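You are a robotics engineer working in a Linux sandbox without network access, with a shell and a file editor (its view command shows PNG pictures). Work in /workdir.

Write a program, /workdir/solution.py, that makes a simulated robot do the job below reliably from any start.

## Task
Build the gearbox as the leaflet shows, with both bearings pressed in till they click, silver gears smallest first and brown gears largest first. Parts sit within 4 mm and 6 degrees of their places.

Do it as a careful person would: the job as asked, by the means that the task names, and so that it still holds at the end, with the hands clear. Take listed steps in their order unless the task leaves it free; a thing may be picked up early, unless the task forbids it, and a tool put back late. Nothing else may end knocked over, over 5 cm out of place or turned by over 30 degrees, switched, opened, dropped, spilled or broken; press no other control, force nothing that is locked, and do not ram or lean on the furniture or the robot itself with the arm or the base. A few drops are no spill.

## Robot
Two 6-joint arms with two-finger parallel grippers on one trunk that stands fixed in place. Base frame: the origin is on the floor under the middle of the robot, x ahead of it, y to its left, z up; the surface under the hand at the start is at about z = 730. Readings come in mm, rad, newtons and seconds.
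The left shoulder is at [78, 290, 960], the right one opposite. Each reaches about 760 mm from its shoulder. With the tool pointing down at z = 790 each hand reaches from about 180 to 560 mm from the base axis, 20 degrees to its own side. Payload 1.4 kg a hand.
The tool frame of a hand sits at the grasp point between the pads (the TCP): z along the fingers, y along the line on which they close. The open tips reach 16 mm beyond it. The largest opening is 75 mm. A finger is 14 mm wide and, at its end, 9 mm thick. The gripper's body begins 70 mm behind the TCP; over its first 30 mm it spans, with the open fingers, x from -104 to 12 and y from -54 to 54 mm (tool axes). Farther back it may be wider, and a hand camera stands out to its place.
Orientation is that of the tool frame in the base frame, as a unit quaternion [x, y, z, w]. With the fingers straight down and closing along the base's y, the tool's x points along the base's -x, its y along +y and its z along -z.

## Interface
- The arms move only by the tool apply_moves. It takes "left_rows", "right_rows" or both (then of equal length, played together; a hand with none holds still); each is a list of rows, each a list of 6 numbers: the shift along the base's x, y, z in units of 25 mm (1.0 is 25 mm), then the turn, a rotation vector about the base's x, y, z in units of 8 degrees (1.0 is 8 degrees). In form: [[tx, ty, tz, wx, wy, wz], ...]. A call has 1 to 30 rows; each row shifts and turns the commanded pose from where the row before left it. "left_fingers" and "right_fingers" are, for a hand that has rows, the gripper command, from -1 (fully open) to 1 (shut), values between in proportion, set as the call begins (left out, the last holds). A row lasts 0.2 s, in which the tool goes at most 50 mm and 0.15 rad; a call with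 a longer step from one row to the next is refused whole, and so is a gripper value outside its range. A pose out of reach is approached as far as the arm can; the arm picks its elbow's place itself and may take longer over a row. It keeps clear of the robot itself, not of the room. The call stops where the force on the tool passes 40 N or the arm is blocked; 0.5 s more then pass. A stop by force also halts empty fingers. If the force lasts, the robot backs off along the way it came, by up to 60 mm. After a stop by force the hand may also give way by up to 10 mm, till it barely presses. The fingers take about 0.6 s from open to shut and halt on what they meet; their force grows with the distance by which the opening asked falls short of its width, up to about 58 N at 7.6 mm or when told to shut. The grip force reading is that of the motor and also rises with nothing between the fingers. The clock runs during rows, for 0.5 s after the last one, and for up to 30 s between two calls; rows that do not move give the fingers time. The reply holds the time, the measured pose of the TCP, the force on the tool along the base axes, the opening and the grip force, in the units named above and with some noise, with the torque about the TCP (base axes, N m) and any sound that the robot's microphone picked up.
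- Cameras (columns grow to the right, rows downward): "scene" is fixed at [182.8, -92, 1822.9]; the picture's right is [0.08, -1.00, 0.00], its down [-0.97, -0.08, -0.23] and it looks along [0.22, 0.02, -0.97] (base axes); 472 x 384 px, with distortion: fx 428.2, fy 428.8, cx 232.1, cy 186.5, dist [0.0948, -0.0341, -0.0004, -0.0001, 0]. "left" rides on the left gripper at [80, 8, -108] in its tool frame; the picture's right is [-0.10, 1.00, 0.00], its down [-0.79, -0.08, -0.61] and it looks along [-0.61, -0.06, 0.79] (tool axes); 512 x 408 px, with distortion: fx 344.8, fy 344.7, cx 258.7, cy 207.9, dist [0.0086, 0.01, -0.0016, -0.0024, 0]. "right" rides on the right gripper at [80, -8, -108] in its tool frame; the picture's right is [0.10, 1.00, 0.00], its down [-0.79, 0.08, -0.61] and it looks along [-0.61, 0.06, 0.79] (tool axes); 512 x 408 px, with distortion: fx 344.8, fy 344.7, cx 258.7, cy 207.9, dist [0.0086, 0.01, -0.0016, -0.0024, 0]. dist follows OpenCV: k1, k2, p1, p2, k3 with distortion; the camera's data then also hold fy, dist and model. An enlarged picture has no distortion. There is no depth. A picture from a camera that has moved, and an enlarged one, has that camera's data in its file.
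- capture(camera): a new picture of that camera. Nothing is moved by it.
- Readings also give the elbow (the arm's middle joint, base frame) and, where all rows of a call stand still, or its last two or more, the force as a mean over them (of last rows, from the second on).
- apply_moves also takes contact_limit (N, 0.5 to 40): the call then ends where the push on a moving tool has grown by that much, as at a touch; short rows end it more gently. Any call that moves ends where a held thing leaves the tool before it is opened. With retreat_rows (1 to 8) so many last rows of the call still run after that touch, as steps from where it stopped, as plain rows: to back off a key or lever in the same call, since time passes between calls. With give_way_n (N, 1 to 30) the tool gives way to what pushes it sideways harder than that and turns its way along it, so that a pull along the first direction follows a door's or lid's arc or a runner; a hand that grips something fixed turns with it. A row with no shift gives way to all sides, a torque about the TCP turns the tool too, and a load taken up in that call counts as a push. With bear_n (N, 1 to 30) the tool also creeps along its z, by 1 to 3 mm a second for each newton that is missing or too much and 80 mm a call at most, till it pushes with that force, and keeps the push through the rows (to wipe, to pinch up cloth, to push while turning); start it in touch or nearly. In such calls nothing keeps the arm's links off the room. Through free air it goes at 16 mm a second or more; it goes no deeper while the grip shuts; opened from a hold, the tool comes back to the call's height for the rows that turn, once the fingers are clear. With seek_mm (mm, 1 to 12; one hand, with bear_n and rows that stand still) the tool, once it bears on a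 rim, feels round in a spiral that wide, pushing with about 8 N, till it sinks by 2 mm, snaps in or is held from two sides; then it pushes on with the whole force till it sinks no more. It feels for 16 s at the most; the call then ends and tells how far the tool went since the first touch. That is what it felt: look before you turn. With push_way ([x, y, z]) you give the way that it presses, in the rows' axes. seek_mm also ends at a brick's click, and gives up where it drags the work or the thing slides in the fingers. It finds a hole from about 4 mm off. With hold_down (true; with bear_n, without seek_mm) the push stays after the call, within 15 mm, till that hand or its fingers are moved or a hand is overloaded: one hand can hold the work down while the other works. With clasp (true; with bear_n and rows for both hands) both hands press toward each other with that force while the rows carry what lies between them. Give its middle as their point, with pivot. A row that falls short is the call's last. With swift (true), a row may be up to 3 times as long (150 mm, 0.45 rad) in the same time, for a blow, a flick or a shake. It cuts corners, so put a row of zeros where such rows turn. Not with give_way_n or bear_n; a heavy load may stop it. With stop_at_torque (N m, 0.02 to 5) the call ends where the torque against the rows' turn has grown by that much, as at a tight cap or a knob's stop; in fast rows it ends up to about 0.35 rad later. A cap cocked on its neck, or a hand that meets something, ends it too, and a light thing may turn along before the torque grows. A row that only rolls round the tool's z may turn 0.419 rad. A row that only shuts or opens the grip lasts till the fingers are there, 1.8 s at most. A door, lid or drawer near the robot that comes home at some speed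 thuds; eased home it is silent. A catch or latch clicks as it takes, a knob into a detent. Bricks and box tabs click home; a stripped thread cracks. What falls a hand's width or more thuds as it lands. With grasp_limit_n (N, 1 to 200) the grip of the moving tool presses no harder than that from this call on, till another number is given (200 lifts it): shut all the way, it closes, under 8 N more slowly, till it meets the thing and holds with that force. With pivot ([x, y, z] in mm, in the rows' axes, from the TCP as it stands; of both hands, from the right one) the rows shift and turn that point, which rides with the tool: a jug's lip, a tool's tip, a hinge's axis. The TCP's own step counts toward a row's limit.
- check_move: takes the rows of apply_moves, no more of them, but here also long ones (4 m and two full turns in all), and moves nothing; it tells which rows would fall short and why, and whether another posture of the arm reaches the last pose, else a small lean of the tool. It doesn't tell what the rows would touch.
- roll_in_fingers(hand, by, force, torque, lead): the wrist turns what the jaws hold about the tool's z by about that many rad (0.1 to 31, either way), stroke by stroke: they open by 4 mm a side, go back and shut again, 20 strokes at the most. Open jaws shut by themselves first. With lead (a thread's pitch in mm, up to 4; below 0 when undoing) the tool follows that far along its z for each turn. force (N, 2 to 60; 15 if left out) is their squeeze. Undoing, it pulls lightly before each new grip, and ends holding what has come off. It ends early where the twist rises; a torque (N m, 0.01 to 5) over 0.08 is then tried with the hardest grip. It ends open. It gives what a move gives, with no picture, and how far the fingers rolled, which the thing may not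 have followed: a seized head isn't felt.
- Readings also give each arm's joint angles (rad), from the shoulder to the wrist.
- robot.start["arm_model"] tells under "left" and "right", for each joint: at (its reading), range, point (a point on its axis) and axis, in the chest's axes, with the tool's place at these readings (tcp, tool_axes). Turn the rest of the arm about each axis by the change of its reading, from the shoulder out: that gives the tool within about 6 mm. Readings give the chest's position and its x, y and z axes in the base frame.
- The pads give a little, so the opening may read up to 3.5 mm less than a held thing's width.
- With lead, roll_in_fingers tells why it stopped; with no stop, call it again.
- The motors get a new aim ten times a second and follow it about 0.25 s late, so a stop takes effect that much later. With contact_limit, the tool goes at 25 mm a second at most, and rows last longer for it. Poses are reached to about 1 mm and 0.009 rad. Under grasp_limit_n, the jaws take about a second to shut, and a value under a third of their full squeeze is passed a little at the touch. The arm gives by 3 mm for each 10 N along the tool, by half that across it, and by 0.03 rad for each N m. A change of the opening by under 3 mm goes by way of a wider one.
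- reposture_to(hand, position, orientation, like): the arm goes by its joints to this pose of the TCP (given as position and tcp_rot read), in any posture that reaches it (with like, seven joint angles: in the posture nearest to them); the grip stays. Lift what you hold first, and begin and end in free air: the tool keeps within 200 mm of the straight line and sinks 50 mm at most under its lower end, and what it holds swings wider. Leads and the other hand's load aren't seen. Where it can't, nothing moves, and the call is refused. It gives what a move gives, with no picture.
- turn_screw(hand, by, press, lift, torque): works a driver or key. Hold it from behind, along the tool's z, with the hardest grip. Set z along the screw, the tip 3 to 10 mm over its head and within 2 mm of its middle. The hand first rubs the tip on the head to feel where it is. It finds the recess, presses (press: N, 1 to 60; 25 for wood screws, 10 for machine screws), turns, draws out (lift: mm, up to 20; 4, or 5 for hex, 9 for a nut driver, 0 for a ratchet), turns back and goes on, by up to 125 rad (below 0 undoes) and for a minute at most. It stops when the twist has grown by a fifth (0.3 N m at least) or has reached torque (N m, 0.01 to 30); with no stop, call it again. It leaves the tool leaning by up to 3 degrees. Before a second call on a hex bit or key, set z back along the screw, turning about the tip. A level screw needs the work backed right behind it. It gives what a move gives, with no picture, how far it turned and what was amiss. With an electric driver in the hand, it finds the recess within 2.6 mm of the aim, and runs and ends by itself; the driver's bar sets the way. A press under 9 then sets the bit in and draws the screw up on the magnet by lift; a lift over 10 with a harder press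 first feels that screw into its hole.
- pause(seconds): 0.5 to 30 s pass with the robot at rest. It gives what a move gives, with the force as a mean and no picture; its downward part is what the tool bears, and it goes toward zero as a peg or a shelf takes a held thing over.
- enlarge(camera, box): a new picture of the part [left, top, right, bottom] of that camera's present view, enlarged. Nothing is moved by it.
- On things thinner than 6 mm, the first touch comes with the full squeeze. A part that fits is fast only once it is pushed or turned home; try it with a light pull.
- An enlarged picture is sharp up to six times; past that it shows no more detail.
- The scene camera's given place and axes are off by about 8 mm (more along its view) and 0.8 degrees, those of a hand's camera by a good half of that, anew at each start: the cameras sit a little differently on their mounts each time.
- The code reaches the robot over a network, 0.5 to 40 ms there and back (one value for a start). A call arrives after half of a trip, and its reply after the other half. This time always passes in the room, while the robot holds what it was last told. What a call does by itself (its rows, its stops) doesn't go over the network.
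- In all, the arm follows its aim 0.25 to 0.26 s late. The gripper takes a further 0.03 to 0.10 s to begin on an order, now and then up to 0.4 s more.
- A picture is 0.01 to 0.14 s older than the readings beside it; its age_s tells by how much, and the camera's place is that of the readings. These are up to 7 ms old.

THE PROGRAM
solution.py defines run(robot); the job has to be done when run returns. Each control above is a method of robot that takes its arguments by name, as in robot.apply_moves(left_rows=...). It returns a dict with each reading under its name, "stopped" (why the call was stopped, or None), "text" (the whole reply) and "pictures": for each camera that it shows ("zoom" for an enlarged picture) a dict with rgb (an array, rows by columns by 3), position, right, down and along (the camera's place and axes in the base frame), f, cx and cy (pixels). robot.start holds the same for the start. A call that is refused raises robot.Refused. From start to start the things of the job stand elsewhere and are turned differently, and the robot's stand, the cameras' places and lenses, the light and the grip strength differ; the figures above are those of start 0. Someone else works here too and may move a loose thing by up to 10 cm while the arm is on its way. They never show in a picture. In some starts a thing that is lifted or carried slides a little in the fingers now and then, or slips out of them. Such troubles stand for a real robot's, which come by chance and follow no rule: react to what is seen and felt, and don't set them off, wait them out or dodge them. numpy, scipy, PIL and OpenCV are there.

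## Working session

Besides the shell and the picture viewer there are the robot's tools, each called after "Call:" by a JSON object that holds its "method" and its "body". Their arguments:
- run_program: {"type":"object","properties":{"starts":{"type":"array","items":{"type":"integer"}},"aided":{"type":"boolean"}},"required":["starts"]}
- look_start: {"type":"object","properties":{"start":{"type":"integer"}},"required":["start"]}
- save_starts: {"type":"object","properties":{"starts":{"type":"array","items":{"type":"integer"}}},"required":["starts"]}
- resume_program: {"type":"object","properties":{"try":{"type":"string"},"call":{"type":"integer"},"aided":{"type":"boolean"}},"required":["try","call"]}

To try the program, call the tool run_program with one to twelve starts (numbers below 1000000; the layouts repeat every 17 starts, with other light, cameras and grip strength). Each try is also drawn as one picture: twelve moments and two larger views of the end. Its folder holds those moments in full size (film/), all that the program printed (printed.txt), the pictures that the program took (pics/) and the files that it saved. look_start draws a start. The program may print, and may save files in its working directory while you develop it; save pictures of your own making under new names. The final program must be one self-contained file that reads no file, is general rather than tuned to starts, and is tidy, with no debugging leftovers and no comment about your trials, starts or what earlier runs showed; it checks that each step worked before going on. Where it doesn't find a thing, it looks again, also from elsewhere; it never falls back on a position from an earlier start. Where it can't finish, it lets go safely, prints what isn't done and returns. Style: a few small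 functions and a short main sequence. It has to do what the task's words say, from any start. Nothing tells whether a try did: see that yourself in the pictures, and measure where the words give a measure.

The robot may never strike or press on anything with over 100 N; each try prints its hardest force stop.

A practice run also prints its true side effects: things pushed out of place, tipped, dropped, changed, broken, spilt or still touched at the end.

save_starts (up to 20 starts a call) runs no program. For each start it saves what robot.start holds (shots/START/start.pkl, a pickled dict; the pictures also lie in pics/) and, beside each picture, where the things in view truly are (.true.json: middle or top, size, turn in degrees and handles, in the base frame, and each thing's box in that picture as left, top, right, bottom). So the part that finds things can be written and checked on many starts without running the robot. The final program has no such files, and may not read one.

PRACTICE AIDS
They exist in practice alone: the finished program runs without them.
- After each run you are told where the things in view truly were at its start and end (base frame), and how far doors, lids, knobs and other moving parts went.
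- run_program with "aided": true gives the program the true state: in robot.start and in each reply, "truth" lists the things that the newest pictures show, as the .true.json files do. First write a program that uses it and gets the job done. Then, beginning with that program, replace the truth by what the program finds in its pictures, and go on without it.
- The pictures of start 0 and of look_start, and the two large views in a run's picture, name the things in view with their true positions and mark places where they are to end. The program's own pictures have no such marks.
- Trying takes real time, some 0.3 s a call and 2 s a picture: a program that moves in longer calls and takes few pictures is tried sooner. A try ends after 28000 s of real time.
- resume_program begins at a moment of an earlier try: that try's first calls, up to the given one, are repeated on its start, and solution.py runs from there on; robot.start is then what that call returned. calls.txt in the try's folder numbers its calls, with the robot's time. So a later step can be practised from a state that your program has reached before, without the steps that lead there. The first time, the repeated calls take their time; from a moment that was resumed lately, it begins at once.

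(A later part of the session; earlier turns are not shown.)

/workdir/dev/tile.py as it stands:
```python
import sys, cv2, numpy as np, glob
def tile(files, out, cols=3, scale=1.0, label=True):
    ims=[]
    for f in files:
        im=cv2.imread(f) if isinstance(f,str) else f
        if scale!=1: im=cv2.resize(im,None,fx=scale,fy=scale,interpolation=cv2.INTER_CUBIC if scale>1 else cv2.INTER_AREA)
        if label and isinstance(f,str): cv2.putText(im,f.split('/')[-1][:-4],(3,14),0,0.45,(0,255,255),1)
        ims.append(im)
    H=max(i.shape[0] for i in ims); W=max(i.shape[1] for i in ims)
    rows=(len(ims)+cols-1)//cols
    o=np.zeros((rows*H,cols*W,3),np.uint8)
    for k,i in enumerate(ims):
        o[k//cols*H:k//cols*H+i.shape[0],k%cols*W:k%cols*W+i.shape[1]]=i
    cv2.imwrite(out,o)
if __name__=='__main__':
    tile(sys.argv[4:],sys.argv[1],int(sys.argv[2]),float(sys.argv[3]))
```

```bash
cd /workdir && ls -la . src dev && cat src/a_head.py src/b_models.py
```

```text
.:
total 64
drwxr-xr-x  8 agent agent  4096 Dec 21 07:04 .
drwxr-xr-x 22 root  root   4096 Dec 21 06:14 ..
drwxr-xr-x  3 agent agent  4096 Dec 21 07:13 dev
drwxr-xr-x  2 agent agent  4096 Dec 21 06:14 pics
drwxr-xr-x 30 agent agent  4096 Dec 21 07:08 runs
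drwxr-xr-x 19 agent agent  4096 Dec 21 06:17 shots
-rw-r--r--  1 agent agent 31099 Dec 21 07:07 solution.py
drwxr-xr-x  2 agent agent  4096 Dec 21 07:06 src
drwxr-xr-x  3 agent agent  4096 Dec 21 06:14 start0

dev:
total 48620
drwxr-xr-x 3 agent agent     4096 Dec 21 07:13 .
drwxr-xr-x 8 agent agent     4096 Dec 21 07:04 ..
-rw-r--r-- 1 agent agent 36667054 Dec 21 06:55 G.pkl
-rw-r--r-- 1 agent agent   484764 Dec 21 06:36 K.pkl
-rw-r--r-- 1 agent agent    13012 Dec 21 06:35 P.pkl
-rw-r--r-- 1 agent agent     1082 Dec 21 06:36 P2.pkl
-rw-r--r-- 1 agent agent   545846 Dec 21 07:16 R260.pkl
-rw-r--r-- 1 agent agent    16832 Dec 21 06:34 V.pkl
drwxr-xr-x 2 agent agent     4096 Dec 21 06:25 __pycache__
-rw-r--r-- 1 agent agent    30416 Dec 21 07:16 all.py
-rw-r--r-- 1 agent agent     1524 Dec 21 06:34 ba.py
-rw-r--r-- 1 agent agent     1259 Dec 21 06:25 base.py
-rw-r--r-- 1 agent agent     3649 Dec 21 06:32 edge.py
-rw-r--r-- 1 agent agent     1700 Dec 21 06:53 g1.py
-rw-r--r-- 1 agent agent     2886 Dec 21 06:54 g2.py
-rw-r--r-- 1 agent agent     3812 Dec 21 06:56 g3.py
-rw-r--r-- 1 agent agent     4760 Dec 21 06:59 g4.py
-rw-r--r-- 1 agent agent     2358 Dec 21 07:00 g5.py
-rw-r--r-- 1 agent agent     1054 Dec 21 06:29 geo.py
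-rw-r--r-- 1 agent agent     1854 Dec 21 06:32 hmodel.py
-rw-r--r-- 1 agent agent     1512 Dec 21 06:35 hmodel2.py
-rw-r--r-- 1 agent agent      870 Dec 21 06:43 kin.py
-rw-r--r-- 1 agent agent     1716 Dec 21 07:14 lib.py
-rw-r--r-- 1 agent agent  2532498 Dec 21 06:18 m0.png
-rw-r--r-- 1 agent agent  2673534 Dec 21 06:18 m1.png
-rw-r--r-- 1 agent agent  2133319 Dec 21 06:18 m2.png
-rw-r--r-- 1 agent agent      267 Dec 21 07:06 mk.py
-rw-r--r-- 1 agent agent      619 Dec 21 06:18 mont.py
-rw-r--r-- 1 agent agent  2196037 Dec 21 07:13 t.png
-rw-r--r-- 1 agent agent      661 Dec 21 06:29 t1.py
-rw-r--r-- 1 agent agent  2318915 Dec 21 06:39 t2.png
-rw-r--r-- 1 agent agent      691 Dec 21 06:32 t2.py
-rw-r--r-- 1 agent agent      976 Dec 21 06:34 t3.py
-rw-r--r-- 1 agent agent      855 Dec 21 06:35 t4.py
-rw-r--r-- 1 agent agent     1210 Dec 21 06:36 t5.py
-rw-r--r-- 1 agent agent      357 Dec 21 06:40 t6.py
-rw-r--r-- 1 agent agent     1078 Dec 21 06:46 t7.py
-rw-r--r-- 1 agent agent      396 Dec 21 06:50 t8.py
-rw-r--r-- 1 agent agent      790 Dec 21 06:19 tile.py
-rw-r--r-- 1 agent agent      601 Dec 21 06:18 truths.py
-rw-r--r-- 1 agent agent      655 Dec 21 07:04 v1.py
-rw-r--r-- 1 agent agent      446 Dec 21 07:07 v2.py
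-rw-r--r-- 1 agent agent     1352 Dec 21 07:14 v3.py
-rw-r--r-- 1 agent agent      981 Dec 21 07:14 v3r.py
-rw-r--r-- 1 agent agent      659 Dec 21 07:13 v3v.py
-rw-r--r-- 1 agent agent     1596 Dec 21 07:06 x_survey.py

src:
total 44
drwxr-xr-x 2 agent agent  4096 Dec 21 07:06 .
drwxr-xr-x 8 agent agent  4096 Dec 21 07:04 ..
-rw-r--r-- 1 agent agent  2100 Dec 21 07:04 a_head.py
-rw-r--r-- 1 agent agent 10421 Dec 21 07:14 b_models.py
-rw-r--r-- 1 agent agent  9821 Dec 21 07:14 c_vision.py
-rw-r--r-- 1 agent agent  8074 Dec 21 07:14 d_arm.py
"""Builds the gearbox: bearings, shafts, gears and bridge, in the leaflet's order.

Everything is found by fitting edge models to pictures of the hand cameras. The housing
serves as the gauge that tells how a hand truly stands. Lengths are in mm, angles in
degrees, poses are 4 x 4 matrices in the base frame.
"""
import cv2
import numpy as np
from numpy.linalg import inv, norm
from scipy.spatial.transform import Rotation

TABLE = 730.0
SAFE = TABLE + 112          # whatever travels stays above this
RANDOM = np.random.default_rng(0)


class Setback(Exception):
    """A step did not work; it is tried again from a fresh look."""


# ---------------------------------------------------------------- poses

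def pose(position=(0, 0, 0), rotation=(0, 0, 0)):
    """Pose(s) from position(s) and rotation vector(s)."""
    position, rotation = np.broadcast_arrays(np.asarray(position, float), np.radians(rotation))
    result = np.tile(np.eye(4), position.shape[:-1] + (1, 1))
    matrices = Rotation.from_rotvec(rotation.reshape(-1, 3)).as_matrix()
    result[..., :3, :3] = matrices.reshape(result[..., :3, :3].shape)
    result[..., :3, 3] = position
    return result


def turn(axis, angle):
    return pose(rotation=np.multiply.outer(angle, np.eye(3)["xyz".index(axis)]))


def rotation_of(poses):
    return Rotation.from_matrix(poses[..., :3, :3]).as_rotvec(degrees=True)


def carry(poses, points):
    """The points, given in the frame of the pose(s), in the outer frame."""
    moved = np.atleast_2d(points) @ np.swapaxes(poses[..., :3, :3], -1, -2) + poses[..., None, :3, 3]
    return moved if np.ndim(points) > 1 else moved[..., 0, :]


def nudged(poses, about, shift, rotation):
    """The pose(s) turned about a point and shifted, in the outer frame."""
    return pose(about + shift, rotation) @ pose(-about) @ poses


def heading(vector):
    return np.degrees(np.arctan2(vector[..., 1], vector[..., 0]))


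def tilt_of(placed):
    return np.degrees(np.arccos(np.clip(placed[2, 2], -1, 1)))


def unit(vectors):
    return vectors / (norm(vectors, axis=-1, keepdims=True) + 1e-12)


# ---------------------------------------------------------------- shapes
# An edge is a row of a point and the edge's direction there. A thing's edges come in two
# groups, and a picture has to show both for the thing to count as seen.

def circle(radius, z, count, x=0.0, y=0.0):
    angle = np.arange(count) * 2 * np.pi / count
    cos, sin = np.cos(angle), np.sin(angle)
    return np.c_[x + radius * cos, y + radius * sin, 0 * cos + z, -sin, cos, 0 * cos]


def line(start, end, count):
    start, span = np.array(start, float), np.subtract(end, start)
    return np.c_[start + np.outer((np.arange(count) + 0.5) / count, span), np.tile(unit(span), (count, 1))]


def carry_edges(poses, edges):
    points = carry(poses, edges[:, :3])
    return np.concatenate([points, carry(poses, edges[:, :3] + edges[:, 3:]) - points], -1).reshape(-1, 6)


class Thing:
    """Something that can be seen. Its frame has the origin under its middle and z up."""
    round = True            # it may stand at any turn about its z
    colour = None           # "brown", "silver" or "red", judged at self.patches
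    good = 0.55             # the least score that counts as seen
    shown = 0.75            # the share of it that a picture should hold
    steepest = 0.3          # the least cosine between its z and the line of sight

    def __init__(self, name, radius, height, seat=(0, 0, 0)):
        self.name, self.radius, self.height, self.seat = name, radius, height, pose(seat)
        self.middle = np.array([0, 0, height / 2])
        self.size = radius
        self.pose, self.score, self.fitted = None, 0.0, False

    @property
    def place(self):
        return carry(self.pose, self.middle)

    def edges(self, eye, texture=False):
        """The edges that show from the eye, which is given in the thing's own frame."""
        return self.outline

    def facing(self, poses, eye):
        return poses

    def rests(self, count):
        """Batches of random ways in which it may rest on a spot."""
        tilt = RANDOM.normal(0, 14, (count, 3)) * [1, 1, 0] * (RANDOM.random((count, 1)) < 0.4)
        lift = np.outer(self.radius * np.sin(np.radians(norm(tilt, axis=1))), [0, 0, 1])
        return [pose(lift, tilt) @ turn("z", RANDOM.uniform(0, 360, count))]

    def body(self):
        """Convex lumps of points that enclose it."""
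        return [np.vstack([circle(self.radius, z, 16)[:, :3] for z in (0, self.height)])]


class Bearing(Thing):
    colour, good = "red", 0.65

    def __init__(self, name, radius, height, seat):
        super().__init__(name, radius, height, seat)
        self.outline = [np.vstack([circle(share * radius, height, 40) for share in shares])
                        for shares in ((0.98, 0.577), (0.845, 0.436))]
        self.patches = circle(0.71 * radius, height, 24)[:, :3]


class Gear(Thing):
    def __init__(self, name, teeth, seat):
        pitch = 0.8 * teeth
        super().__init__(name, pitch - 0.6, 13.0, seat)
        self.colour = "brown" if "brown" in name else "silver"
        bore = 10.85 if self.colour == "brown" else 8.85
        root, tip, face = pitch - 2.0, pitch + 1.2, 11.5
        tooth = np.vstack([line((root, 1.72 * side, face), (tip, 0.63 * side, face), 4)[1:3] for side in (1, -1)]
                          + [circle(tip, face, 1), circle(root, face, 2 * teeth)[1:2]])
        self.outline = [carry_edges(turn("z", np.arange(teeth) * 360 / teeth), tooth),
                        np.vstack([circle(bore + 3.3, 13, 36), circle(bore + 1, 13, 36), circle(bore, 12, 40)])]
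        self.patches = circle((bore + 1 + root) / 2, 12, 24)[:, :3]


class Shaft(Thing):
    good, steepest = 0.45, -1

    def __init__(self, name, journal, spline, seat):
        super().__init__(name, spline, 78.0, seat)
        self.colour = "brown" if "brown" in name else "silver"
        collar = spline + 3.1
        self.profile = np.array([(0, journal - 1), (1, journal), (19.3, journal), (19.31, collar), (22.4, collar),
                                 (22.41, spline), (61, spline), (63.2, spline - 2), (63.21, 5.6), (74.5, 5.6), (78, 3)])
        self.size = 22.0
        self.patches = line((0, 0, 25), (0, 0, 70), 24)[:, :3]

    def edges(self, eye, texture=False):
        rings, flanks = [circle(radius, z, int(3 * radius)) for z, radius in self.profile], []
        for index, count in ((1, 10), (3, 2), (5, 20), (8, 8)):
            (low, radius), high = self.profile[index], self.profile[index + 1, 0]
            graze = np.degrees(np.arccos(min(radius / norm(eye[:2]), 1)))
            angles = [graze, -graze] + ([-40, -13, 13, 40] if texture and index == 5 else [])
            flanks.append(carry_edges(turn("z", heading(eye) + np.array(angles)),
                                      line((radius, 0, low), (radius, 0, high), count)))
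        return [self.unhidden(np.vstack(group), eye) for group in (rings, flanks)]

    def unhidden(self, edges, eye):
        ray = edges[:, None, :3] + unit(eye - edges[:, :3])[:, None] * np.r_[0.5, 1:12, 12:60:2][:, None]
        inside = norm(ray[..., :2], axis=-1) < np.interp(ray[..., 2], *self.profile.T, 0, 0) - 0.15
        return edges[~inside.any(1)]

    def facing(self, poses, eye):
        return poses @ turn("z", heading(carry(inv(poses), eye)))

    def rests(self, count):
        lying = (pose((0, 0, 11)) @ turn("z", RANDOM.uniform(0, 360, count))
                 @ turn("y", RANDOM.normal(90, 6, count)) @ pose(-self.middle))
        return [np.tile(np.eye(4), (count // 2, 1, 1)), lying]

    def body(self):
        return [np.vstack([circle(radius, z, 12)[:, :3] for z, radius in self.profile[index:index + 2]])
                for index in (1, 3, 5)] + [np.vstack([circle(5.6, z, 12)[:, :3] for z in (63, 78)])]


class Bridge(Thing):
    round, colour, shown = False, "silver", 0.6
    HOLES = ((-78, 4.6), (-21.6, 6.3), (21.6, 6.3), (78, 4.6))

    def __init__(self, name, seat):
        super().__init__(name, 9.0, 12.0, seat)
        self.size = 55.0
        rings = [circle(radius, z, count, y=y) for y, bore in self.HOLES
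                 for radius, z, count in ((13.95, 12, 32), (bore + 1.6, 12, 20), (bore, 10.1, 20))]
        sides = [line((x, start, 10.8), (x, end, 10.8), 10)
                 for x in (-8.6, 8.6) for start, end in ((-66, -34), (-9, 9), (34, 66))]
        edges = np.vstack(rings + sides)
        self.outline = [edges[edges[:, 1] < 0], edges[edges[:, 1] > 0]]
        self.patches = np.array([(0, y, 11) for y in (-60, -50, -40, -4, 4, 40, 50, 60)], float)

    def rests(self, count):
        return [turn("z", RANDOM.uniform(0, 180, count))]

    def body(self):
        bar = np.array([(x, y, z) for x in (-9, 9) for y in (-78, 78) for z in (1, 11)], float)
        return [bar] + [np.vstack([circle(14, z, 12, y=y)[:, :3] for z in (0, 12)]) for y, _ in self.HOLES]


class Housing(Thing):
    round, good, shown = False, 0.5, 0.3
    BOSSES = [(side * x, y) for x, y in ((56.4, 0), (34.6, 84), (41.8, -84.1)) for side in (1, -1)]

    def __init__(self):
        super().__init__("housing", 75.0, 40.0)
        parts = []
        for side in (1, -1):
            parts += [line((74.3 * side, -112, 8.9), (74.3 * side, 112, 8.9), 30),
                      line((-72, 114.2 * side, 8.9), (72, 114.2 * side, 8.9), 20),
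                      circle(7.3, 8.9, 14, 63, 103.2 * side), circle(7.3, 8.9, 14, -63, 103.2 * side),
                      circle(6.9, 77.8, 20, y=78 * side), circle(2.5, 86.4, 10, y=78 * side)]
        for x, y in self.BOSSES:
            parts += [circle(7.2, 30.2, 14, x, y), circle(3.3, 30.2, 10, x, y)]
        for wall in (self.wall(58.16, 98.2, 0.672), self.wall(52.27, 91.62, 0.617)):
            parts.append(wall[norm(wall[:, None, :2] - self.BOSSES, axis=2).min(1) > 10])
        self.outline = [np.vstack(parts + [circle(radius, 30, 40, y=y) for y, radius in ((21.6, 18), (-21.6, 24))])]

    @staticmethod
    def wall(width, length, power):
        angle = np.linspace(0, 2 * np.pi, 2001)
        y = length * np.sign(np.sin(angle)) * abs(np.sin(angle)) ** power
        x = (width - 0.0665 * y) * np.sign(np.cos(angle)) * abs(np.cos(angle)) ** power
        way = np.r_[0, np.cumsum(np.hypot(np.diff(x), np.diff(y)))]
        even = np.linspace(0, way[-1], 481)
        points = np.c_[np.interp(even, way, x), np.interp(even, way, y), 0 * even + 30]
        return np.c_[points[1::3], unit(points[2::3] - points[:-1:3])]

    def rests(self, count):
        return [pose(rotation=RANDOM.normal(0, (3, 3, 6), (count, 3)))]

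    def body(self):
        def prism(ring, top):
            return np.vstack([np.c_[ring[:, :2], 0 * ring[:, 0] + z] for z in (0, top)])
        plate = np.array([(75, 115), (-75, 115), (-75, -115), (75, -115)])
        return ([prism(plate, 9), prism(self.wall(58.2, 98.2, 0.672)[::4], 30)]
                + [prism(circle(7.2, 0, 10, x, y), 30) for x, y in self.BOSSES]
                + [prism(circle(7.3, 0, 10, x, y), 15) for x in (-63, 63) for y in (-103, 103)]
                + [prism(circle(7, 0, 10, y=y), 87) for y in (-78, 78)])


class Fingers(Thing):
    """The outline of both fingers as their camera sees it, in the tool frame."""
    round, good, steepest = False, 0.7, -1
    CORNERS = np.array([(-34.9, 0, -24.6), (-7.3, 0.2, 16), (5.3, 0.1, 16.1), (6.2, 2.7, 16.2),
                        (6.3, 7.6, -11.9), (7.5, 18.8, -41)])

    def __init__(self, opening):
        super().__init__("fingers", 40.0, 0.0)
        corners = self.CORNERS + (0, opening / 2, 0)
        one = np.vstack([line(corners[i], corners[i + 1], count) for i, count in enumerate((20, 10, 6, 24, 20))])
        self.outline = [one, one * (1, -1, 1, 1, -1, 1)]


def leaflet_parts():
    """The parts in the order in which they go in, each with its place in the housing."""
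    small, large = 21.6, -21.6
    return [Bearing("small bearing", 14, 8, (0, small, 26)), Bearing("large bearing", 20, 12, (0, large, 22)),
            Shaft("silver shaft", 5.7, 8.4, (0, small, 14.7)), Shaft("brown shaft", 8.2, 10.3, (0, large, 14.7)),
            Gear("large brown gear", 34, (0, large, 37)), Gear("small silver gear", 20, (0, small, 37)),
            Gear("medium brown gear", 30, (0, large, 50)), Gear("medium silver gear", 24, (0, small, 50)),
            Gear("small brown gear", 25, (0, large, 63)), Gear("large silver gear", 29, (0, small, 63)),
            Bridge("bridge", (0, 0, 77.8))]
```

```bash
cd /workdir && cat src/c_vision.py
```

```text
# ---------------------------------------------------------------- seeing

def sample(image, u, v):
    return cv2.remap(image, u.astype(np.float32), v.astype(np.float32), cv2.INTER_LINEAR)


class View:
    """One enlarged picture, with the pose of its camera."""

    def __init__(self, picture, camera):
        self.rgb, self.f, self.camera = np.ascontiguousarray(picture["rgb"]), picture["f"], camera
        self.lens = np.array([[self.f, 0, picture["cx"], 0], [0, self.f, picture["cy"], 0], [0, 0, 1, 0]])
        image = cv2.GaussianBlur(np.sqrt(self.rgb.astype(np.float32) / 255 + 0.02), (0, 0), 1.0)
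        self.slope = gx, gy = cv2.Sobel(image, -1, 1, 0, scale=1 / 8), cv2.Sobel(image, -1, 0, 1, scale=1 / 8)
        power = (gx * gx + gy * gy).mean(2)
        self.faint = float(np.clip(2 * np.sqrt(np.quantile(power, 0.4)), 0.003, 0.006))
        self.field = np.dstack([(gx * gx - gy * gy).mean(2), (2 * gx * gy).mean(2), power])
        self.field /= power[..., None] + self.faint ** 2
        self.hide([])

    @property
    def eye(self):
        return self.camera[:3, 3]

    def hide(self, lumps):
        """Leaves out what these convex lumps cover."""
        self.shown = np.ones(self.rgb.shape[:2], np.float32)
        for lump in lumps:
            hull = cv2.convexHull(self.pixels(lump).clip(-9999, 9999).astype(np.int32))
            cv2.fillConvexPoly(self.shown, hull, 0)
        self.shown = cv2.erode(self.shown, np.ones((7, 7)), borderValue=0)
        field = self.field * self.shown[..., None]
        self.levels = [np.dstack([cv2.GaussianBlur(field[..., :2], (0, 0), blur), self.shown])
                       for blur in (3.0, 1.5, 0.3)]

    def pixels(self, points):
        image = carry(self.lens @ inv(self.camera), points)
        return image[..., :2] / np.maximum(image[..., 2:], 1)

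    def on_plane(self, pixels, z):
        rays = np.c_[(pixels - self.lens[:2, 2]) / self.f, np.ones(len(pixels))] @ self.camera[:3, :3].T
        return self.eye + rays * ((z - self.eye[2]) / np.minimum(rays[:, 2], -0.05))[:, None]

    def trace(self, edges, poses):
        """Pixel places and pixel directions of the edges, for each pose."""
        matrix = (self.lens @ inv(self.camera) @ poses).astype(np.float32)
        edges = edges.astype(np.float32)
        point, way = matrix[..., :3] @ edges[:, :3].T + matrix[..., 3:], matrix[..., :3] @ edges[:, 3:].T
        u, v = point[:, 0] / point[:, 2], point[:, 1] / point[:, 2]
        return u, v, way[:, 0] - u * way[:, 2], way[:, 1] - v * way[:, 2]

    def rate(self, thing, poses, level=2, most=400):
        """For each pose, how well the picture shows the thing's edges there, from 0 to 1."""
        poses = thing.facing(poses, self.eye)
        eyes = np.einsum("nij,ni->nj", poses[:, :3, :3], self.eye - poses[:, :3, 3])
        groups = thing.edges(np.median(eyes[:50], axis=0), texture=True)
        product = 1.0 * (unit(eyes)[:, 2] > thing.steepest)
        for edges in groups:
            edges = edges[RANDOM.permutation(len(edges))[:most // len(groups)]]
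            u, v, du, dv = self.trace(edges, poses)
            field = sample(self.levels[level], u, v)
            match = (field[..., 0] * (dv * dv - du * du) - field[..., 1] * 2 * du * dv) / (du * du + dv * dv + 1e-9)
            product *= np.maximum(match.sum(1) / np.maximum(field[..., 2].sum(1), thing.shown * len(edges)), 0.01)
        return product ** (1 / len(groups))

    def offsets(self, pixels, normals, reach):
        """How far along its normal the nearest clear edge lies from each pixel, and how sure that is."""
        steps = np.arange(-reach - 1, reach + 1.1, 0.5)
        u, v = (pixels[:, axis, None] + steps * normals[:, axis, None] for axis in (0, 1))
        gx, gy = (sample(slope, u, v) for slope in self.slope)
        nx, ny = normals[:, 0, None, None], normals[:, 1, None, None]
        across, along = norm(gx * nx + gy * ny, axis=2) / 1.73, norm(gy * nx - gx * ny, axis=2) / 1.73
        inner = across[:, 1:-1]
        peak = (inner > across[:, :-2]) & (inner >= across[:, 2:]) & (inner > 2 * along[:, 1:-1])
        merit = peak * inner / (inner + 0.01) * np.exp(-(steps[1:-1] / reach) ** 2)
        row, best = np.arange(len(pixels)), merit.argmax(1) + 1
        before, top, after = across[row, best - 1], across[row, best], across[row, best + 1]
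        offset = steps[best] + 0.25 * (before - after) / np.minimum(before - 2 * top + after, -1e-9)
        weight = (merit.max(1) > 0) * top ** 2 / (top ** 2 + self.faint ** 2) * sample(self.shown, u, v).min(1)
        return np.where(weight > 0, offset, 0), weight

    def snap(self, thing, placed, reaches=(3, 2, 2), stiffness=10.0):
        """Draws the thing's edges onto those of the picture; stiffness holds its turn back."""
        for reach in reaches:
            edges = np.vstack(thing.edges(carry(inv(placed), self.eye)))
            u, v, du, dv = (values[0] for values in self.trace(edges, placed[None]))
            normals = unit(np.c_[-dv, du])
            offset, weight = self.offsets(np.c_[u, v], normals, reach)
            local = carry(inv(self.camera) @ placed, edges[:, :3])
            pull = np.c_[normals, -(normals * local[:, :2]).sum(1) / local[:, 2]] * self.f / local[:, 2:]
            pull, about = pull @ self.camera[:3, :3].T, carry(placed, thing.middle)
            slope = np.c_[pull, np.cross(carry(placed, edges[:, :3]) - about, pull)]
            step = np.zeros(6)
            for _ in range(4):
                trust = weight / (1 + ((offset - slope @ step) / (0.3 * reach)) ** 2)
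                step = np.linalg.solve(slope.T @ (slope * trust[:, None]) + np.diag([0.01] * 3 + [stiffness] * 3),
                                       slope.T @ (trust * offset))
            placed = nudged(placed, about, step[:3], np.degrees(step[3:]))
        return placed

    def scatter(self, thing, poses, pixels):
        """The poses, each jolted so that the thing's edges move by about so many pixels."""
        about = carry(poses, thing.middle)
        ray = about - self.eye
        step = pixels * norm(ray[0]) / self.f
        noise = RANDOM.normal(size=(len(poses), 7)) * step * RANDOM.random((len(poses), 1))
        return nudged(poses, about, noise[:, :3] + ray * noise[:, 6:] / thing.size * 0.7,
                      np.degrees(noise[:, 3:6] / thing.size) * (1.6, 1.6, 1))

    def climb(self, thing, poses, rounds):
        """Lets each guess climb to a better score, and thins them out from round to round."""
        for level, pixels, brood, keep in rounds:
            family = self.scatter(thing, np.repeat(poses, brood, 0), pixels)
            family[::brood] = poses
            scores = self.rate(thing, family, level, 100 + 50 * level).reshape(-1, brood)
            poses = family[np.arange(len(poses)) * brood + scores.argmax(1)][np.argsort(-scores.max(1))[:keep]]
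        return poses

    def fit(self, thing, poses):
        """The best pose near these guesses, with its score first."""
        poses = poses[np.argsort(-self.rate(thing, poses, 0, 100))[:30]]
        poses = self.climb(thing, poses, ((0, 4, 20, 20), (1, 3, 25, 12), (1, 2, 40, 8), (1, 1.5, 40, 4)))
        poses = np.array([self.snap(thing, guess, (4, 3, 2, 2)) for guess in poses])
        scores = self.rate(thing, poses)
        return scores.max(), poses[scores.argmax()]

    def colour_share(self, thing, poses):
        """For each pose, the share of the thing's face that has the thing's colour."""
        if thing.colour is None:
            return np.ones(len(poses))
        u, v = np.moveaxis(self.pixels(carry(poses, thing.patches)), -1, 0)
        red, green, blue = np.moveaxis(sample(self.rgb, u, v).astype(np.float32) + 1, -1, 0)
        brown = (blue < 0.36 * red) & (green < 0.72 * red) & (green > 1.3 * blue)
        is_red = (green < 0.62 * red) & (green < 1.35 * blue + 8)
        shown = sample(self.shown, u, v)
        right = {"brown": brown, "red": is_red, "silver": ~brown & ~is_red}[thing.colour]
        return (right * shown).sum(1) / (shown.sum(1) + 0.5)

    def believes(self, thing, score, placed):
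        return score > thing.good and self.colour_share(thing, placed[None])[0] > 0.5

    def search(self, thing, count=16000):
        """Likely poses of the thing at rest anywhere in the picture, the best first, each with its score."""
        busy = np.argwhere(cv2.GaussianBlur(self.field[..., 2], (0, 0), 9) * self.shown > 0.2)[:, ::-1]
        found = []
        for rests in thing.rests(count) if len(busy) else []:
            middle = carry(rests, thing.middle)
            z = TABLE + middle[:, 2] + RANDOM.normal(3, 5, len(rests))
            spots = self.on_plane(RANDOM.choice(busy, len(rests)) + RANDOM.random((len(rests), 2)), z)
            poses = pose(spots - middle) @ rests
            poses = poses[self.colour_share(thing, poses) > 0.3]
            if not len(poses):
                continue
            poses = apart(thing, poses[np.argsort(-self.rate(thing, poses, 0, 60))], 5)[:120]
            poses = self.climb(thing, poses, ((0, 6, 20, 60), (0, 5, 25, 30), (0, 4, 30, 20), (1, 3, 30, 12)))
            for guess in apart(thing, poses, 20)[:2]:
                score, placed = self.fit(thing, self.scatter(thing, np.repeat(guess[None], 100, 0), 3))
                lowest = carry(placed, np.vstack(thing.body()))[:, 2].min() - TABLE
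                if -25 < lowest < 35 and self.believes(thing, score + 0.1, placed):
                    found.append((score, placed))
        return sorted(found, key=lambda result: -result[0])


def apart(thing, poses, step):
    """The first of the poses in each square of this size."""
    squares = np.floor(carry(poses, thing.middle)[:, :2] / step) @ (1, 1e4)
    return poses[np.sort(np.unique(squares, return_index=True)[1])]
```

```bash
cd /workdir && cat src/d_arm.py dev/x_survey.py dev/mk.py dev/lib.py
```

```text
# ---------------------------------------------------------------- an arm

DOWN = turn("y", 180)


def camera_pose(picture):
    result = pose(picture["position"])
    result[:3, :3] = Rotation.from_matrix(np.c_[picture["right"], picture["down"], picture["along"]]).as_matrix()
    return result


def finger_lumps(opening):
    """Both fingers as convex lumps in the tool frame: a thin end and a flaring root each."""
    end = [(x, y, z) for z, thick, xs in ((16, 3, (-7, 6)), (-12, 8, (-26, 7))) for x in xs for y in (0, thick)]
    root = end[4:] + [(x, y, -60) for x in (-60, 8) for y in (0, 28)]
    return [(np.array(lump) + (0, opening / 2, 0)) * (1, side, 1) for lump in (end, root) for side in (1, -1)]


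class Arm:
    """One arm with its camera. Its readings are corrected by what the pictures have shown."""

    def __init__(self, robot, name):
        self.robot, self.name, self.reply = robot, name, robot.start
        self.side = 1 if name == "left" else -1
        self.base = np.array([60.0, 300.0 * self.side, 960.0])
        picture = robot.start["pictures"][name]
        self.f, self.centre = picture["f"], np.array([picture["cx"], picture["cy"]])
        self.read_camera = camera_pose(picture)
        self.mount = self.read_mount = inv(self.read_tool()) @ self.read_camera
        self.shift, self.lean = np.zeros(3), np.zeros(3)
        self.gauged = False

    def read_tool(self):
        rotation = Rotation.from_quat(self.reply[self.name + "_tcp_rot"]).as_rotvec(degrees=True)
        return pose(self.reply[self.name + "_position"], rotation)

    @property
    def opening(self):
        return self.reply[self.name + "_width"]

    @property
    def tool(self):
        return self.corrected(self.read_camera @ inv(self.mount))

    def corrected(self, tools, sign=1):
        about = tools[..., :3, 3]
        return nudged(tools, about, sign * self.shift, sign * carry(turn("z", heading(about - self.base)), self.lean))

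    def settle_error(self, true_tool):
        read = self.read_camera @ inv(self.mount)
        self.shift = true_tool[:3, 3] - read[:3, 3]
        self.lean = carry(turn("z", -heading(read[:3, 3] - self.base)), rotation_of(true_tool @ inv(read)))

    def strain(self, tools):
        """How near the joints are to their ends at these poses: 0 is easy, above 1 is out of reach."""
        tools = self.corrected(tools, -1)
        x, z = tools[..., :3, 0], tools[..., :3, 2]
        wrist = tools[..., :3, 3] - 166.7 * z - 44 * x - self.base
        out = unit(wrist * (1, 1, 0))
        left = np.cross((0, 0, 1), out)
        pitch = np.arctan2((z * out).sum(-1), -z[..., 2])
        link = np.sin(pitch)[..., None] * out - np.cos(pitch)[..., None] * (0, 0, 1)
        far, high = ((wrist - 73.7 * link) * out).sum(-1) - 20, (wrist - 73.7 * link)[..., 2]
        span = np.hypot(far, high)
        bend = np.arccos(np.clip((span ** 2 - 264 ** 2 - 252.2 ** 2) / (2 * 264 * 252.2), -1, 1))
        shoulder = np.arctan2(far, high) - np.arctan2(252.2 * np.sin(bend), 264 + 252.2 * np.cos(bend))
        ahead = np.cross(left, link)
        roll = np.arctan2((np.cross(ahead, x) * z).sum(-1), (ahead * x).sum(-1))
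        nod = np.pi - pitch - shoulder - bend - 0.24
        return np.max([(span - 470) / 44, (200 - span) / 60, (abs(nod) - 1.3) / 0.2, (abs(roll) - 1.5) / 0.48,
                       (shoulder - 1.6) / 0.4, (-0.5 - shoulder) / 0.5, (abs((z * left).sum(-1)) - 0.5) / 0.45,
                       (200 - norm(tools[..., :2, 3], axis=-1)) / 40, 0 * span], axis=0)

    def send(self, rows, **options):
        rows = (np.array(rows, float) / ((25,) * 3 + (8,) * 3)).tolist()
        self.note(self.robot.apply_moves(**{self.name + "_rows": rows}, **options))
        return self.reply["stopped"]

    def note(self, reply):
        self.reply = reply
        self.read_camera = self.read_tool() @ self.read_mount

    def rest(self, seconds):
        self.note(self.robot.pause(seconds=seconds))

    def polar(self, tool):
        spoke = tool[:3, 3] - self.base
        return np.r_[heading(spoke), norm(spoke[:2]), spoke[2], rotation_of(turn("z", -heading(spoke)) @ tool @ DOWN)]

    def from_polar(self, values):
        spoke = np.stack([values[..., 1], 0 * values[..., 1], values[..., 2]], -1)
        return pose(self.base) @ turn("z", values[..., 0]) @ pose(spoke, values[..., 3:]) @ DOWN

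    def move(self, target, pace=1.0, **options):
        """Goes to the pose, easing in and out, on an arc round the arm's base. Tells what stopped it."""
        start, end = self.polar(self.tool), self.polar(target)
        for count in range(1, 200):
            share = (1 - np.cos(np.linspace(0, np.pi, count + 1))) / 2
            path = self.from_polar(start + np.outer(share, end - start))
            rows = np.c_[np.diff(path[:, :3, 3], axis=0), rotation_of(path[1:] @ inv(path[:-1]))]
            if norm(rows[:, :3], axis=1).max() < 42 * pace and norm(rows[:, 3:], axis=1).max() < 8.3:
                break
        for first in range(0, count, 30):
            if self.send(rows[first:first + 30], **options):
                break
        return self.reply["stopped"]

    def travel(self, target, pace=1.0, **options):
        """A move through free air, after which the arm has come to rest."""
        stretched = max(self.strain(target), self.strain(self.tool)) > 0.6
        if self.move(target, pace * (0.5 if stretched else 1), **options):
            raise Setback(f"the {self.name} arm was stopped: {self.reply['stopped']}")
        self.rest(2.0 if stretched else 0.5)

    def park(self):
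        home = self.from_polar(np.array([45.0 * self.side, 200, 40, 0, 0, 0]))
        if norm((home - self.tool)[:3, 3]) > 40:
            self.move(home)

    def view_pose(self, point, distance, swing=0.0):
        """A tool pose from which the camera has the point in the free half of its picture."""
        pitch, extra = (grid.ravel() for grid in np.meshgrid(np.arange(0, 50, 5.0), np.arange(0, 200, 10.0)))
        tools = turn("z", heading(point - self.base) + swing) @ turn("y", -pitch) @ DOWN
        sight = np.outer(distance + extra, unit(np.array([0, -0.3, 1]))) @ self.mount[:3, :3].T + self.mount[:3, 3]
        tools[:, :3, 3] = point - np.einsum("nij,nj->ni", tools[:, :3, :3], sight)
        cost = pitch + extra / 3 + 1000 * np.maximum(self.strain(tools) - 0.5, 0) + 1e4 * (tools[:, 2, 3] < SAFE + 16)
        return tools[cost.argmin()]

    def look(self, points=None, least=100):
        """A picture, enlarged round the points, or round the upper middle without them."""
        middle, width = np.array([256.0, 0]), least
        if points is not None:
            local = carry(inv(self.tool @ self.mount), points)
            pixels = local[:, :2] / np.maximum(local[:, 2:], 20) * self.f + self.centre
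            middle = (pixels.min(0) + pixels.max(0)) / 2
            width = np.clip((np.ptp(pixels, axis=0) * (1, 1.25)).max(), least, 510)
        size = np.array([width, width / 1.25])
        corner = np.clip(middle - size / 2, 0, (512, 408) - size)
        picture = self.robot.enlarge(camera=self.name, box=np.r_[corner, corner + size].round().tolist())
        picture = picture["pictures"]["zoom"]
        self.read_camera = camera_pose(picture)
        view = View(picture, self.tool @ self.mount)
        view.hide([carry(self.tool, lump) for lump in finger_lumps(self.opening)])
        return view

    def gauge_fingers(self):
        """Finds where the fingers truly are for the camera."""
        fingers = Fingers(self.opening)
        view = self.look(carry(self.tool, np.vstack(fingers.outline)[:, :3]), 260)
        view.hide([])
        guesses = self.tool @ pose(RANDOM.normal(0, 4.5, (3000, 3)))
        guesses = guesses[np.argsort(-view.rate(fingers, guesses, 0))[:6]]
        fits = np.array([view.snap(fingers, guess, (8, 5, 3, 2, 2), 1e12) for guess in guesses])
        scores = view.rate(fingers, fits)
        if scores.max() > fingers.good:
            self.mount, self.gauged = inv(fits[scores.argmax()]) @ view.camera, True


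import pickle,time
cv2.setNumThreads(1); np.set_printoptions(precision=2,suppress=True,linewidth=200)
def pack(arm,v,tag): return dict(tag=tag,h=arm.name,jpg=cv2.imencode('.png',v.rgb)[1],f=v.f,cx=v.lens[0,2],cy=v.lens[1,2],camera=v.camera,tool=arm.tool,w=arm.opening)
def run(robot):
    arms=[Arm(robot,'left'),Arm(robot,'right')]; H=Housing(); LOG=[]
    for arm,other in(arms,arms[::-1]):
        other.park()
        for k in range(3):
            arm.travel(arm.view_pose(np.array([400,0,TABLE]) if H.pose is None else H.place,420 if H.pose is None else 320,0))
            if not arm.gauged: arm.gauge_fingers(); print(arm.name,arm.gauged,arm.mount[:3,3])
            v=arm.look(None,510 if H.pose is None else 400); t=time.time(); r=v.search(H); LOG.append(pack(arm,v,'H'))
            print(arm.name,time.time()-t,None if r is None else(r[0],r[1][:3,3],rotation_of(r[1])))
            if r is None: continue
            first=H.pose is None
            H.pose=pose(np.r_[(r[1] if first else H.pose)[:2,3],TABLE],(0,0,heading(r[1][:3,0])))
            arm.settle_error(H.pose@inv(r[1])@arm.tool); print(arm.shift,arm.lean)
            if not first: break
        if H.pose is None: continue
        ys=[y for y in(-270,-90,90,270) if y*arm.side>0]; ys.sort(key=abs)
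        for y,xs in zip(ys,((-60,90,240),(240,90,-60))):
            for x in xs:
                arm.travel(arm.view_pose(H.pose[:3,3]+(x,y,0),340))
                for w in(260,320): LOG.append(pack(arm,arm.look(None,w),(x,y,w)))
    print(arm.reply['time'])
    pickle.dump(dict(log=LOG,H=H.pose),open('log.pkl','wb'))
import glob,sys
src=''.join(open(f).read() for f in sorted(glob.glob('/workdir/src/[a-y]_*.py')))
for f in sys.argv[1:]: src+='\n\n'+open(f).read()
open('/workdir/solution.py','w').write(src.rstrip('\n')+'\n'); compile(src,'s','exec'); print(src.count('\n'),'lines')
import glob, json, pickle, sys, time
src=''.join(open(f).read() for f in sorted(glob.glob('/workdir/src/[a-y]_*.py')))
exec(compile(src,'/workdir/dev/all.py','exec')); open('/workdir/dev/all.py','w').write(src)
from tile import tile
np.set_printoptions(precision=2,suppress=True,linewidth=200)
cv2.setNumThreads(1)
def camT(p):
    T=np.eye(4); T[:3,:3]=Rotation.from_matrix(np.c_[p['right'],p['down'],p['along']]).as_matrix(); T[:3,3]=p['position']; return T
def loadpic(f):
    p=json.load(open(f[:-4]+'.json')); p['rgb']=cv2.imread(f)[:,:,::-1].copy(); return p
def draw(view,thing,T,s=1,col=(0,255,0),im=None):
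    if im is None: im=cv2.resize(view.rgb[:,:,::-1],None,fx=s,fy=s,interpolation=cv2.INTER_CUBIC)
    if thing is None: return im
    E=np.vstack(thing.edges(carry(inv(T),view.eye)))
    for u in (view.pixels(carry(T,E[:,:3]))+.5)*s-.5:
        if np.abs(u).max()<1e4: cv2.circle(im,(int(u[0]*16),int(u[1]*16)),12,col,-1,cv2.LINE_AA,4)
    return im
def short(n): return n.replace('red-sealed ','').replace('gear shaft','shaft').replace('shaft bridge','bridge')
def unpack(e,w=None):
    v=View(dict(rgb=cv2.imdecode(e['jpg'],1),f=e['f'],cx=e['cx'],cy=e['cy']),e['camera']); v.hide([carry(e['tool'],l) for l in finger_lumps(e['w'])]); return v
def shade(v,im):
    s=im.shape[1]/v.shown.shape[1]; c=cv2.findContours((v.shown>0).astype(np.uint8),cv2.RETR_LIST,cv2.CHAIN_APPROX_SIMPLE)[0]
    return cv2.drawContours(im,[(k*s).astype(int) for k in c],-1,(255,128,0),1)
def truth(layout):
    T={}
    for f in glob.glob(f'/workdir/shots/{layout%17}/pics/*.true.json'):
        d=json.load(open(f)); d=d if isinstance(d,list) else d.get('things',d)
        for t in d: T[short(t['name'])]=t
    return T
```

```bash
cd /workdir && cat dev/v3.py dev/v3r.py dev/v3v.py dev/v1.py dev/tile.py; ls runs; python3 dev/v3r.py 260 | head -80
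```

```text
from lib import *
from multiprocessing import Pool
W=int(sys.argv[1]); only=sys.argv[2] if len(sys.argv)>2 else ''
def job(run):
    s=int(run.split('start')[1]); T=truth(s); d=pickle.load(open(run+'/log.pkl','rb')); out=[]
    Ht=np.array(T['shaft block']['centre']) if 0 else None
    for i,e in enumerate(d['log']):
        if e['tag']=='H' or e['tag'][2]!=W: continue
        v=unpack(e)
        for th in leaflet_parts():
            if only not in th.name: continue
            c=np.array(T[th.name]['centre']); u=v.pixels(c); m=th.radius*v.f/norm(c-v.eye)
            inview=(u>m).all() and (u<np.array([512,410])-m).all() and v.shown[int(u[1]),int(u[0])]>0
            cand=[]; th.good=.3
            def bel(t,sc,pl):
                uu,vv=v.pixels(carry(pl,t.patches)).T[:,None]; col=np.median(sample(v.rgb,uu,vv)[0],0)
                cand.append(dict(score=float(sc)-.1,pose=pl,col=col,colok=v.colour_share(t,pl[None])[0]>.5,err=carry(pl,t.middle)-c,low=carry(pl,np.vstack(t.body()))[:,2].min()-TABLE,tilt=tilt_of(pl))); return False
            v.believes=bel; t0=time.time(); v.search(th)
            out.append(dict(run=run,s=s,i=i,name=th.name,inview=inview,cand=cand,t=time.time()-t0,u=u))
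    return out
if __name__=='__main__':
    R=sum(Pool(2).map(job,sorted(glob.glob('../runs/013_*'))),[]); pickle.dump(R,open(f'R{W}.pkl','wb'))
from lib import *
R=pickle.load(open(f'R{sys.argv[1]}.pkl','rb')); print('time per run',sum(r['t'] for r in R)/9)
for th in leaflet_parts():
    rs=[r for r in R if r['name']==th.name]
    if not rs: continue
    tp={};fp=[];miss=[]
    for r in rs:
        g=[c for c in r['cand'] if norm(c['err'][:2])<40]; b=max(g,key=lambda c:c['score']*(1 if c['colok'] else .01),default=None)
        if b and b['score']>tp.get(r['s'],0) and b['colok']: tp[r['s']]=b['score']
        if r['inview'] and (b is None or not b['colok'] or b['score']<th.good-.1): miss.append(f"{r['s']}/{r['i']}:"+('-' if b is None else '%.2f'%b['score']+('' if b['colok'] else 'c')))
        fp+=[(c['score'],r['s'],r['i']) for c in r['cand'] if norm(c['err'][:2])>=40 and c['colok']]
    fp.sort(reverse=True); print(th.name,'best',' '.join('%.2f'%tp.get(s,0) for s in(2,5,6,7,8,10,11,12,14)),'| FP',' '.join('%.2f(%d/%d)'%f for f in fp[:3]),'| miss',len(miss),'of',sum(r['inview'] for r in rs),' '.join(miss))
from lib import *
R=pickle.load(open(f'R{sys.argv[1]}.pkl','rb')); P={p.name:p for p in leaflet_parts()}; ims=[]
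for a in sys.argv[2:]:
    n,s,i=a.split('/'); r=[r for r in R if r['name']==n.replace('_',' ') and r['s']==int(s) and r['i']==int(i)][0]
    v=unpack(pickle.load(open(r['run']+'/log.pkl','rb'))['log'][int(i)]); im=draw(v,None,None)
    for c,col in zip(sorted(r['cand'],key=lambda c:-c['score'])[:1],((0,255,0),(255,0,255))): draw(v,P[r['name']],c['pose'],1,col,im); cv2.putText(im,'%.2f low%.0f tilt%.0f'%(c['score'],c['low'],c['tilt']),(3,32),0,.5,col,1)
    cv2.putText(im,a,(3,14),0,.5,(0,255,255),1); ims.append(im)
tile(ims,'t.png',4,.78)
from lib import *
parts={p.name:p for p in leaflet_parts()}
for run in('008_start5','008_start6'):
  L=pickle.load(open(f'../runs/{run}/log.pkl','rb'))['log']
  for i,e in enumerate(L[5:],5):
    t=e.get('t') or L[i+1]['t']; p=e['zooms'][-1]; th=parts[short(e['tag'])]; t0=time.time()
    k=.6; q=dict(p,rgb=cv2.resize(p['rgb'],None,fx=k,fy=k,interpolation=cv2.INTER_AREA),f=p['f']*k,cx=(p['cx']+.5)*k-.5,cy=(p['cy']+.5)*k-.5) if th.name!='bridge' else p
    v=View(q,camT(p)); r=v.search(th)
    print(run[-1],i,th.name,'%.2fs'%(time.time()-t0),None if r is None else ('%.2f'%r[0],carry(r[1],th.middle)-t['centre'],round(tilt_of(r[1])),t.get('tilt',0)))
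import sys, cv2, numpy as np, glob
def tile(files, out, cols=3, scale=1.0, label=True):
    ims=[]
    for f in files:
        im=cv2.imread(f) if isinstance(f,str) else f
        if scale!=1: im=cv2.resize(im,None,fx=scale,fy=scale,interpolation=cv2.INTER_CUBIC if scale>1 else cv2.INTER_AREA)
        if label and isinstance(f,str): cv2.putText(im,f.split('/')[-1][:-4],(3,14),0,0.45,(0,255,255),1)
        ims.append(im)
    H=max(i.shape[0] for i in ims); W=max(i.shape[1] for i in ims)
    rows=(len(ims)+cols-1)//cols
    o=np.zeros((rows*H,cols*W,3),np.uint8)
    for k,i in enumerate(ims):
        o[k//cols*H:k//cols*H+i.shape[0],k%cols*W:k%cols*W+i.shape[1]]=i
    cv2.imwrite(out,o)
if __name__=='__main__':
    tile(sys.argv[4:],sys.argv[1],int(sys.argv[2]),float(sys.argv[3]))
002_start1
003_start0
004_start0
004_start14
004_start4
004_start5
005_start0
006_start0
007_start0
007_start1
007_start12
008_start5
008_start6
009_start6
010_start6
011_start11
011_start6
012_start0
012_start11
013_start10
013_start11
013_start12
013_start14
013_start2
013_start5
013_start6
013_start7
013_start8Traceback (most recent call last):
  File "/workdir/dev/v3r.py", line 2, in <module>
    R=pickle.load(open(f'R{sys.argv[1]}.pkl','rb')); print('time per run',sum(r['t'] for r in R)/9)
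                  ~~~~^^^^^^^^^^^^^^^^^^^^^^^^^^^^
FileNotFoundError: [Errno 2] No such file or directory: 'R260.pkl'
```

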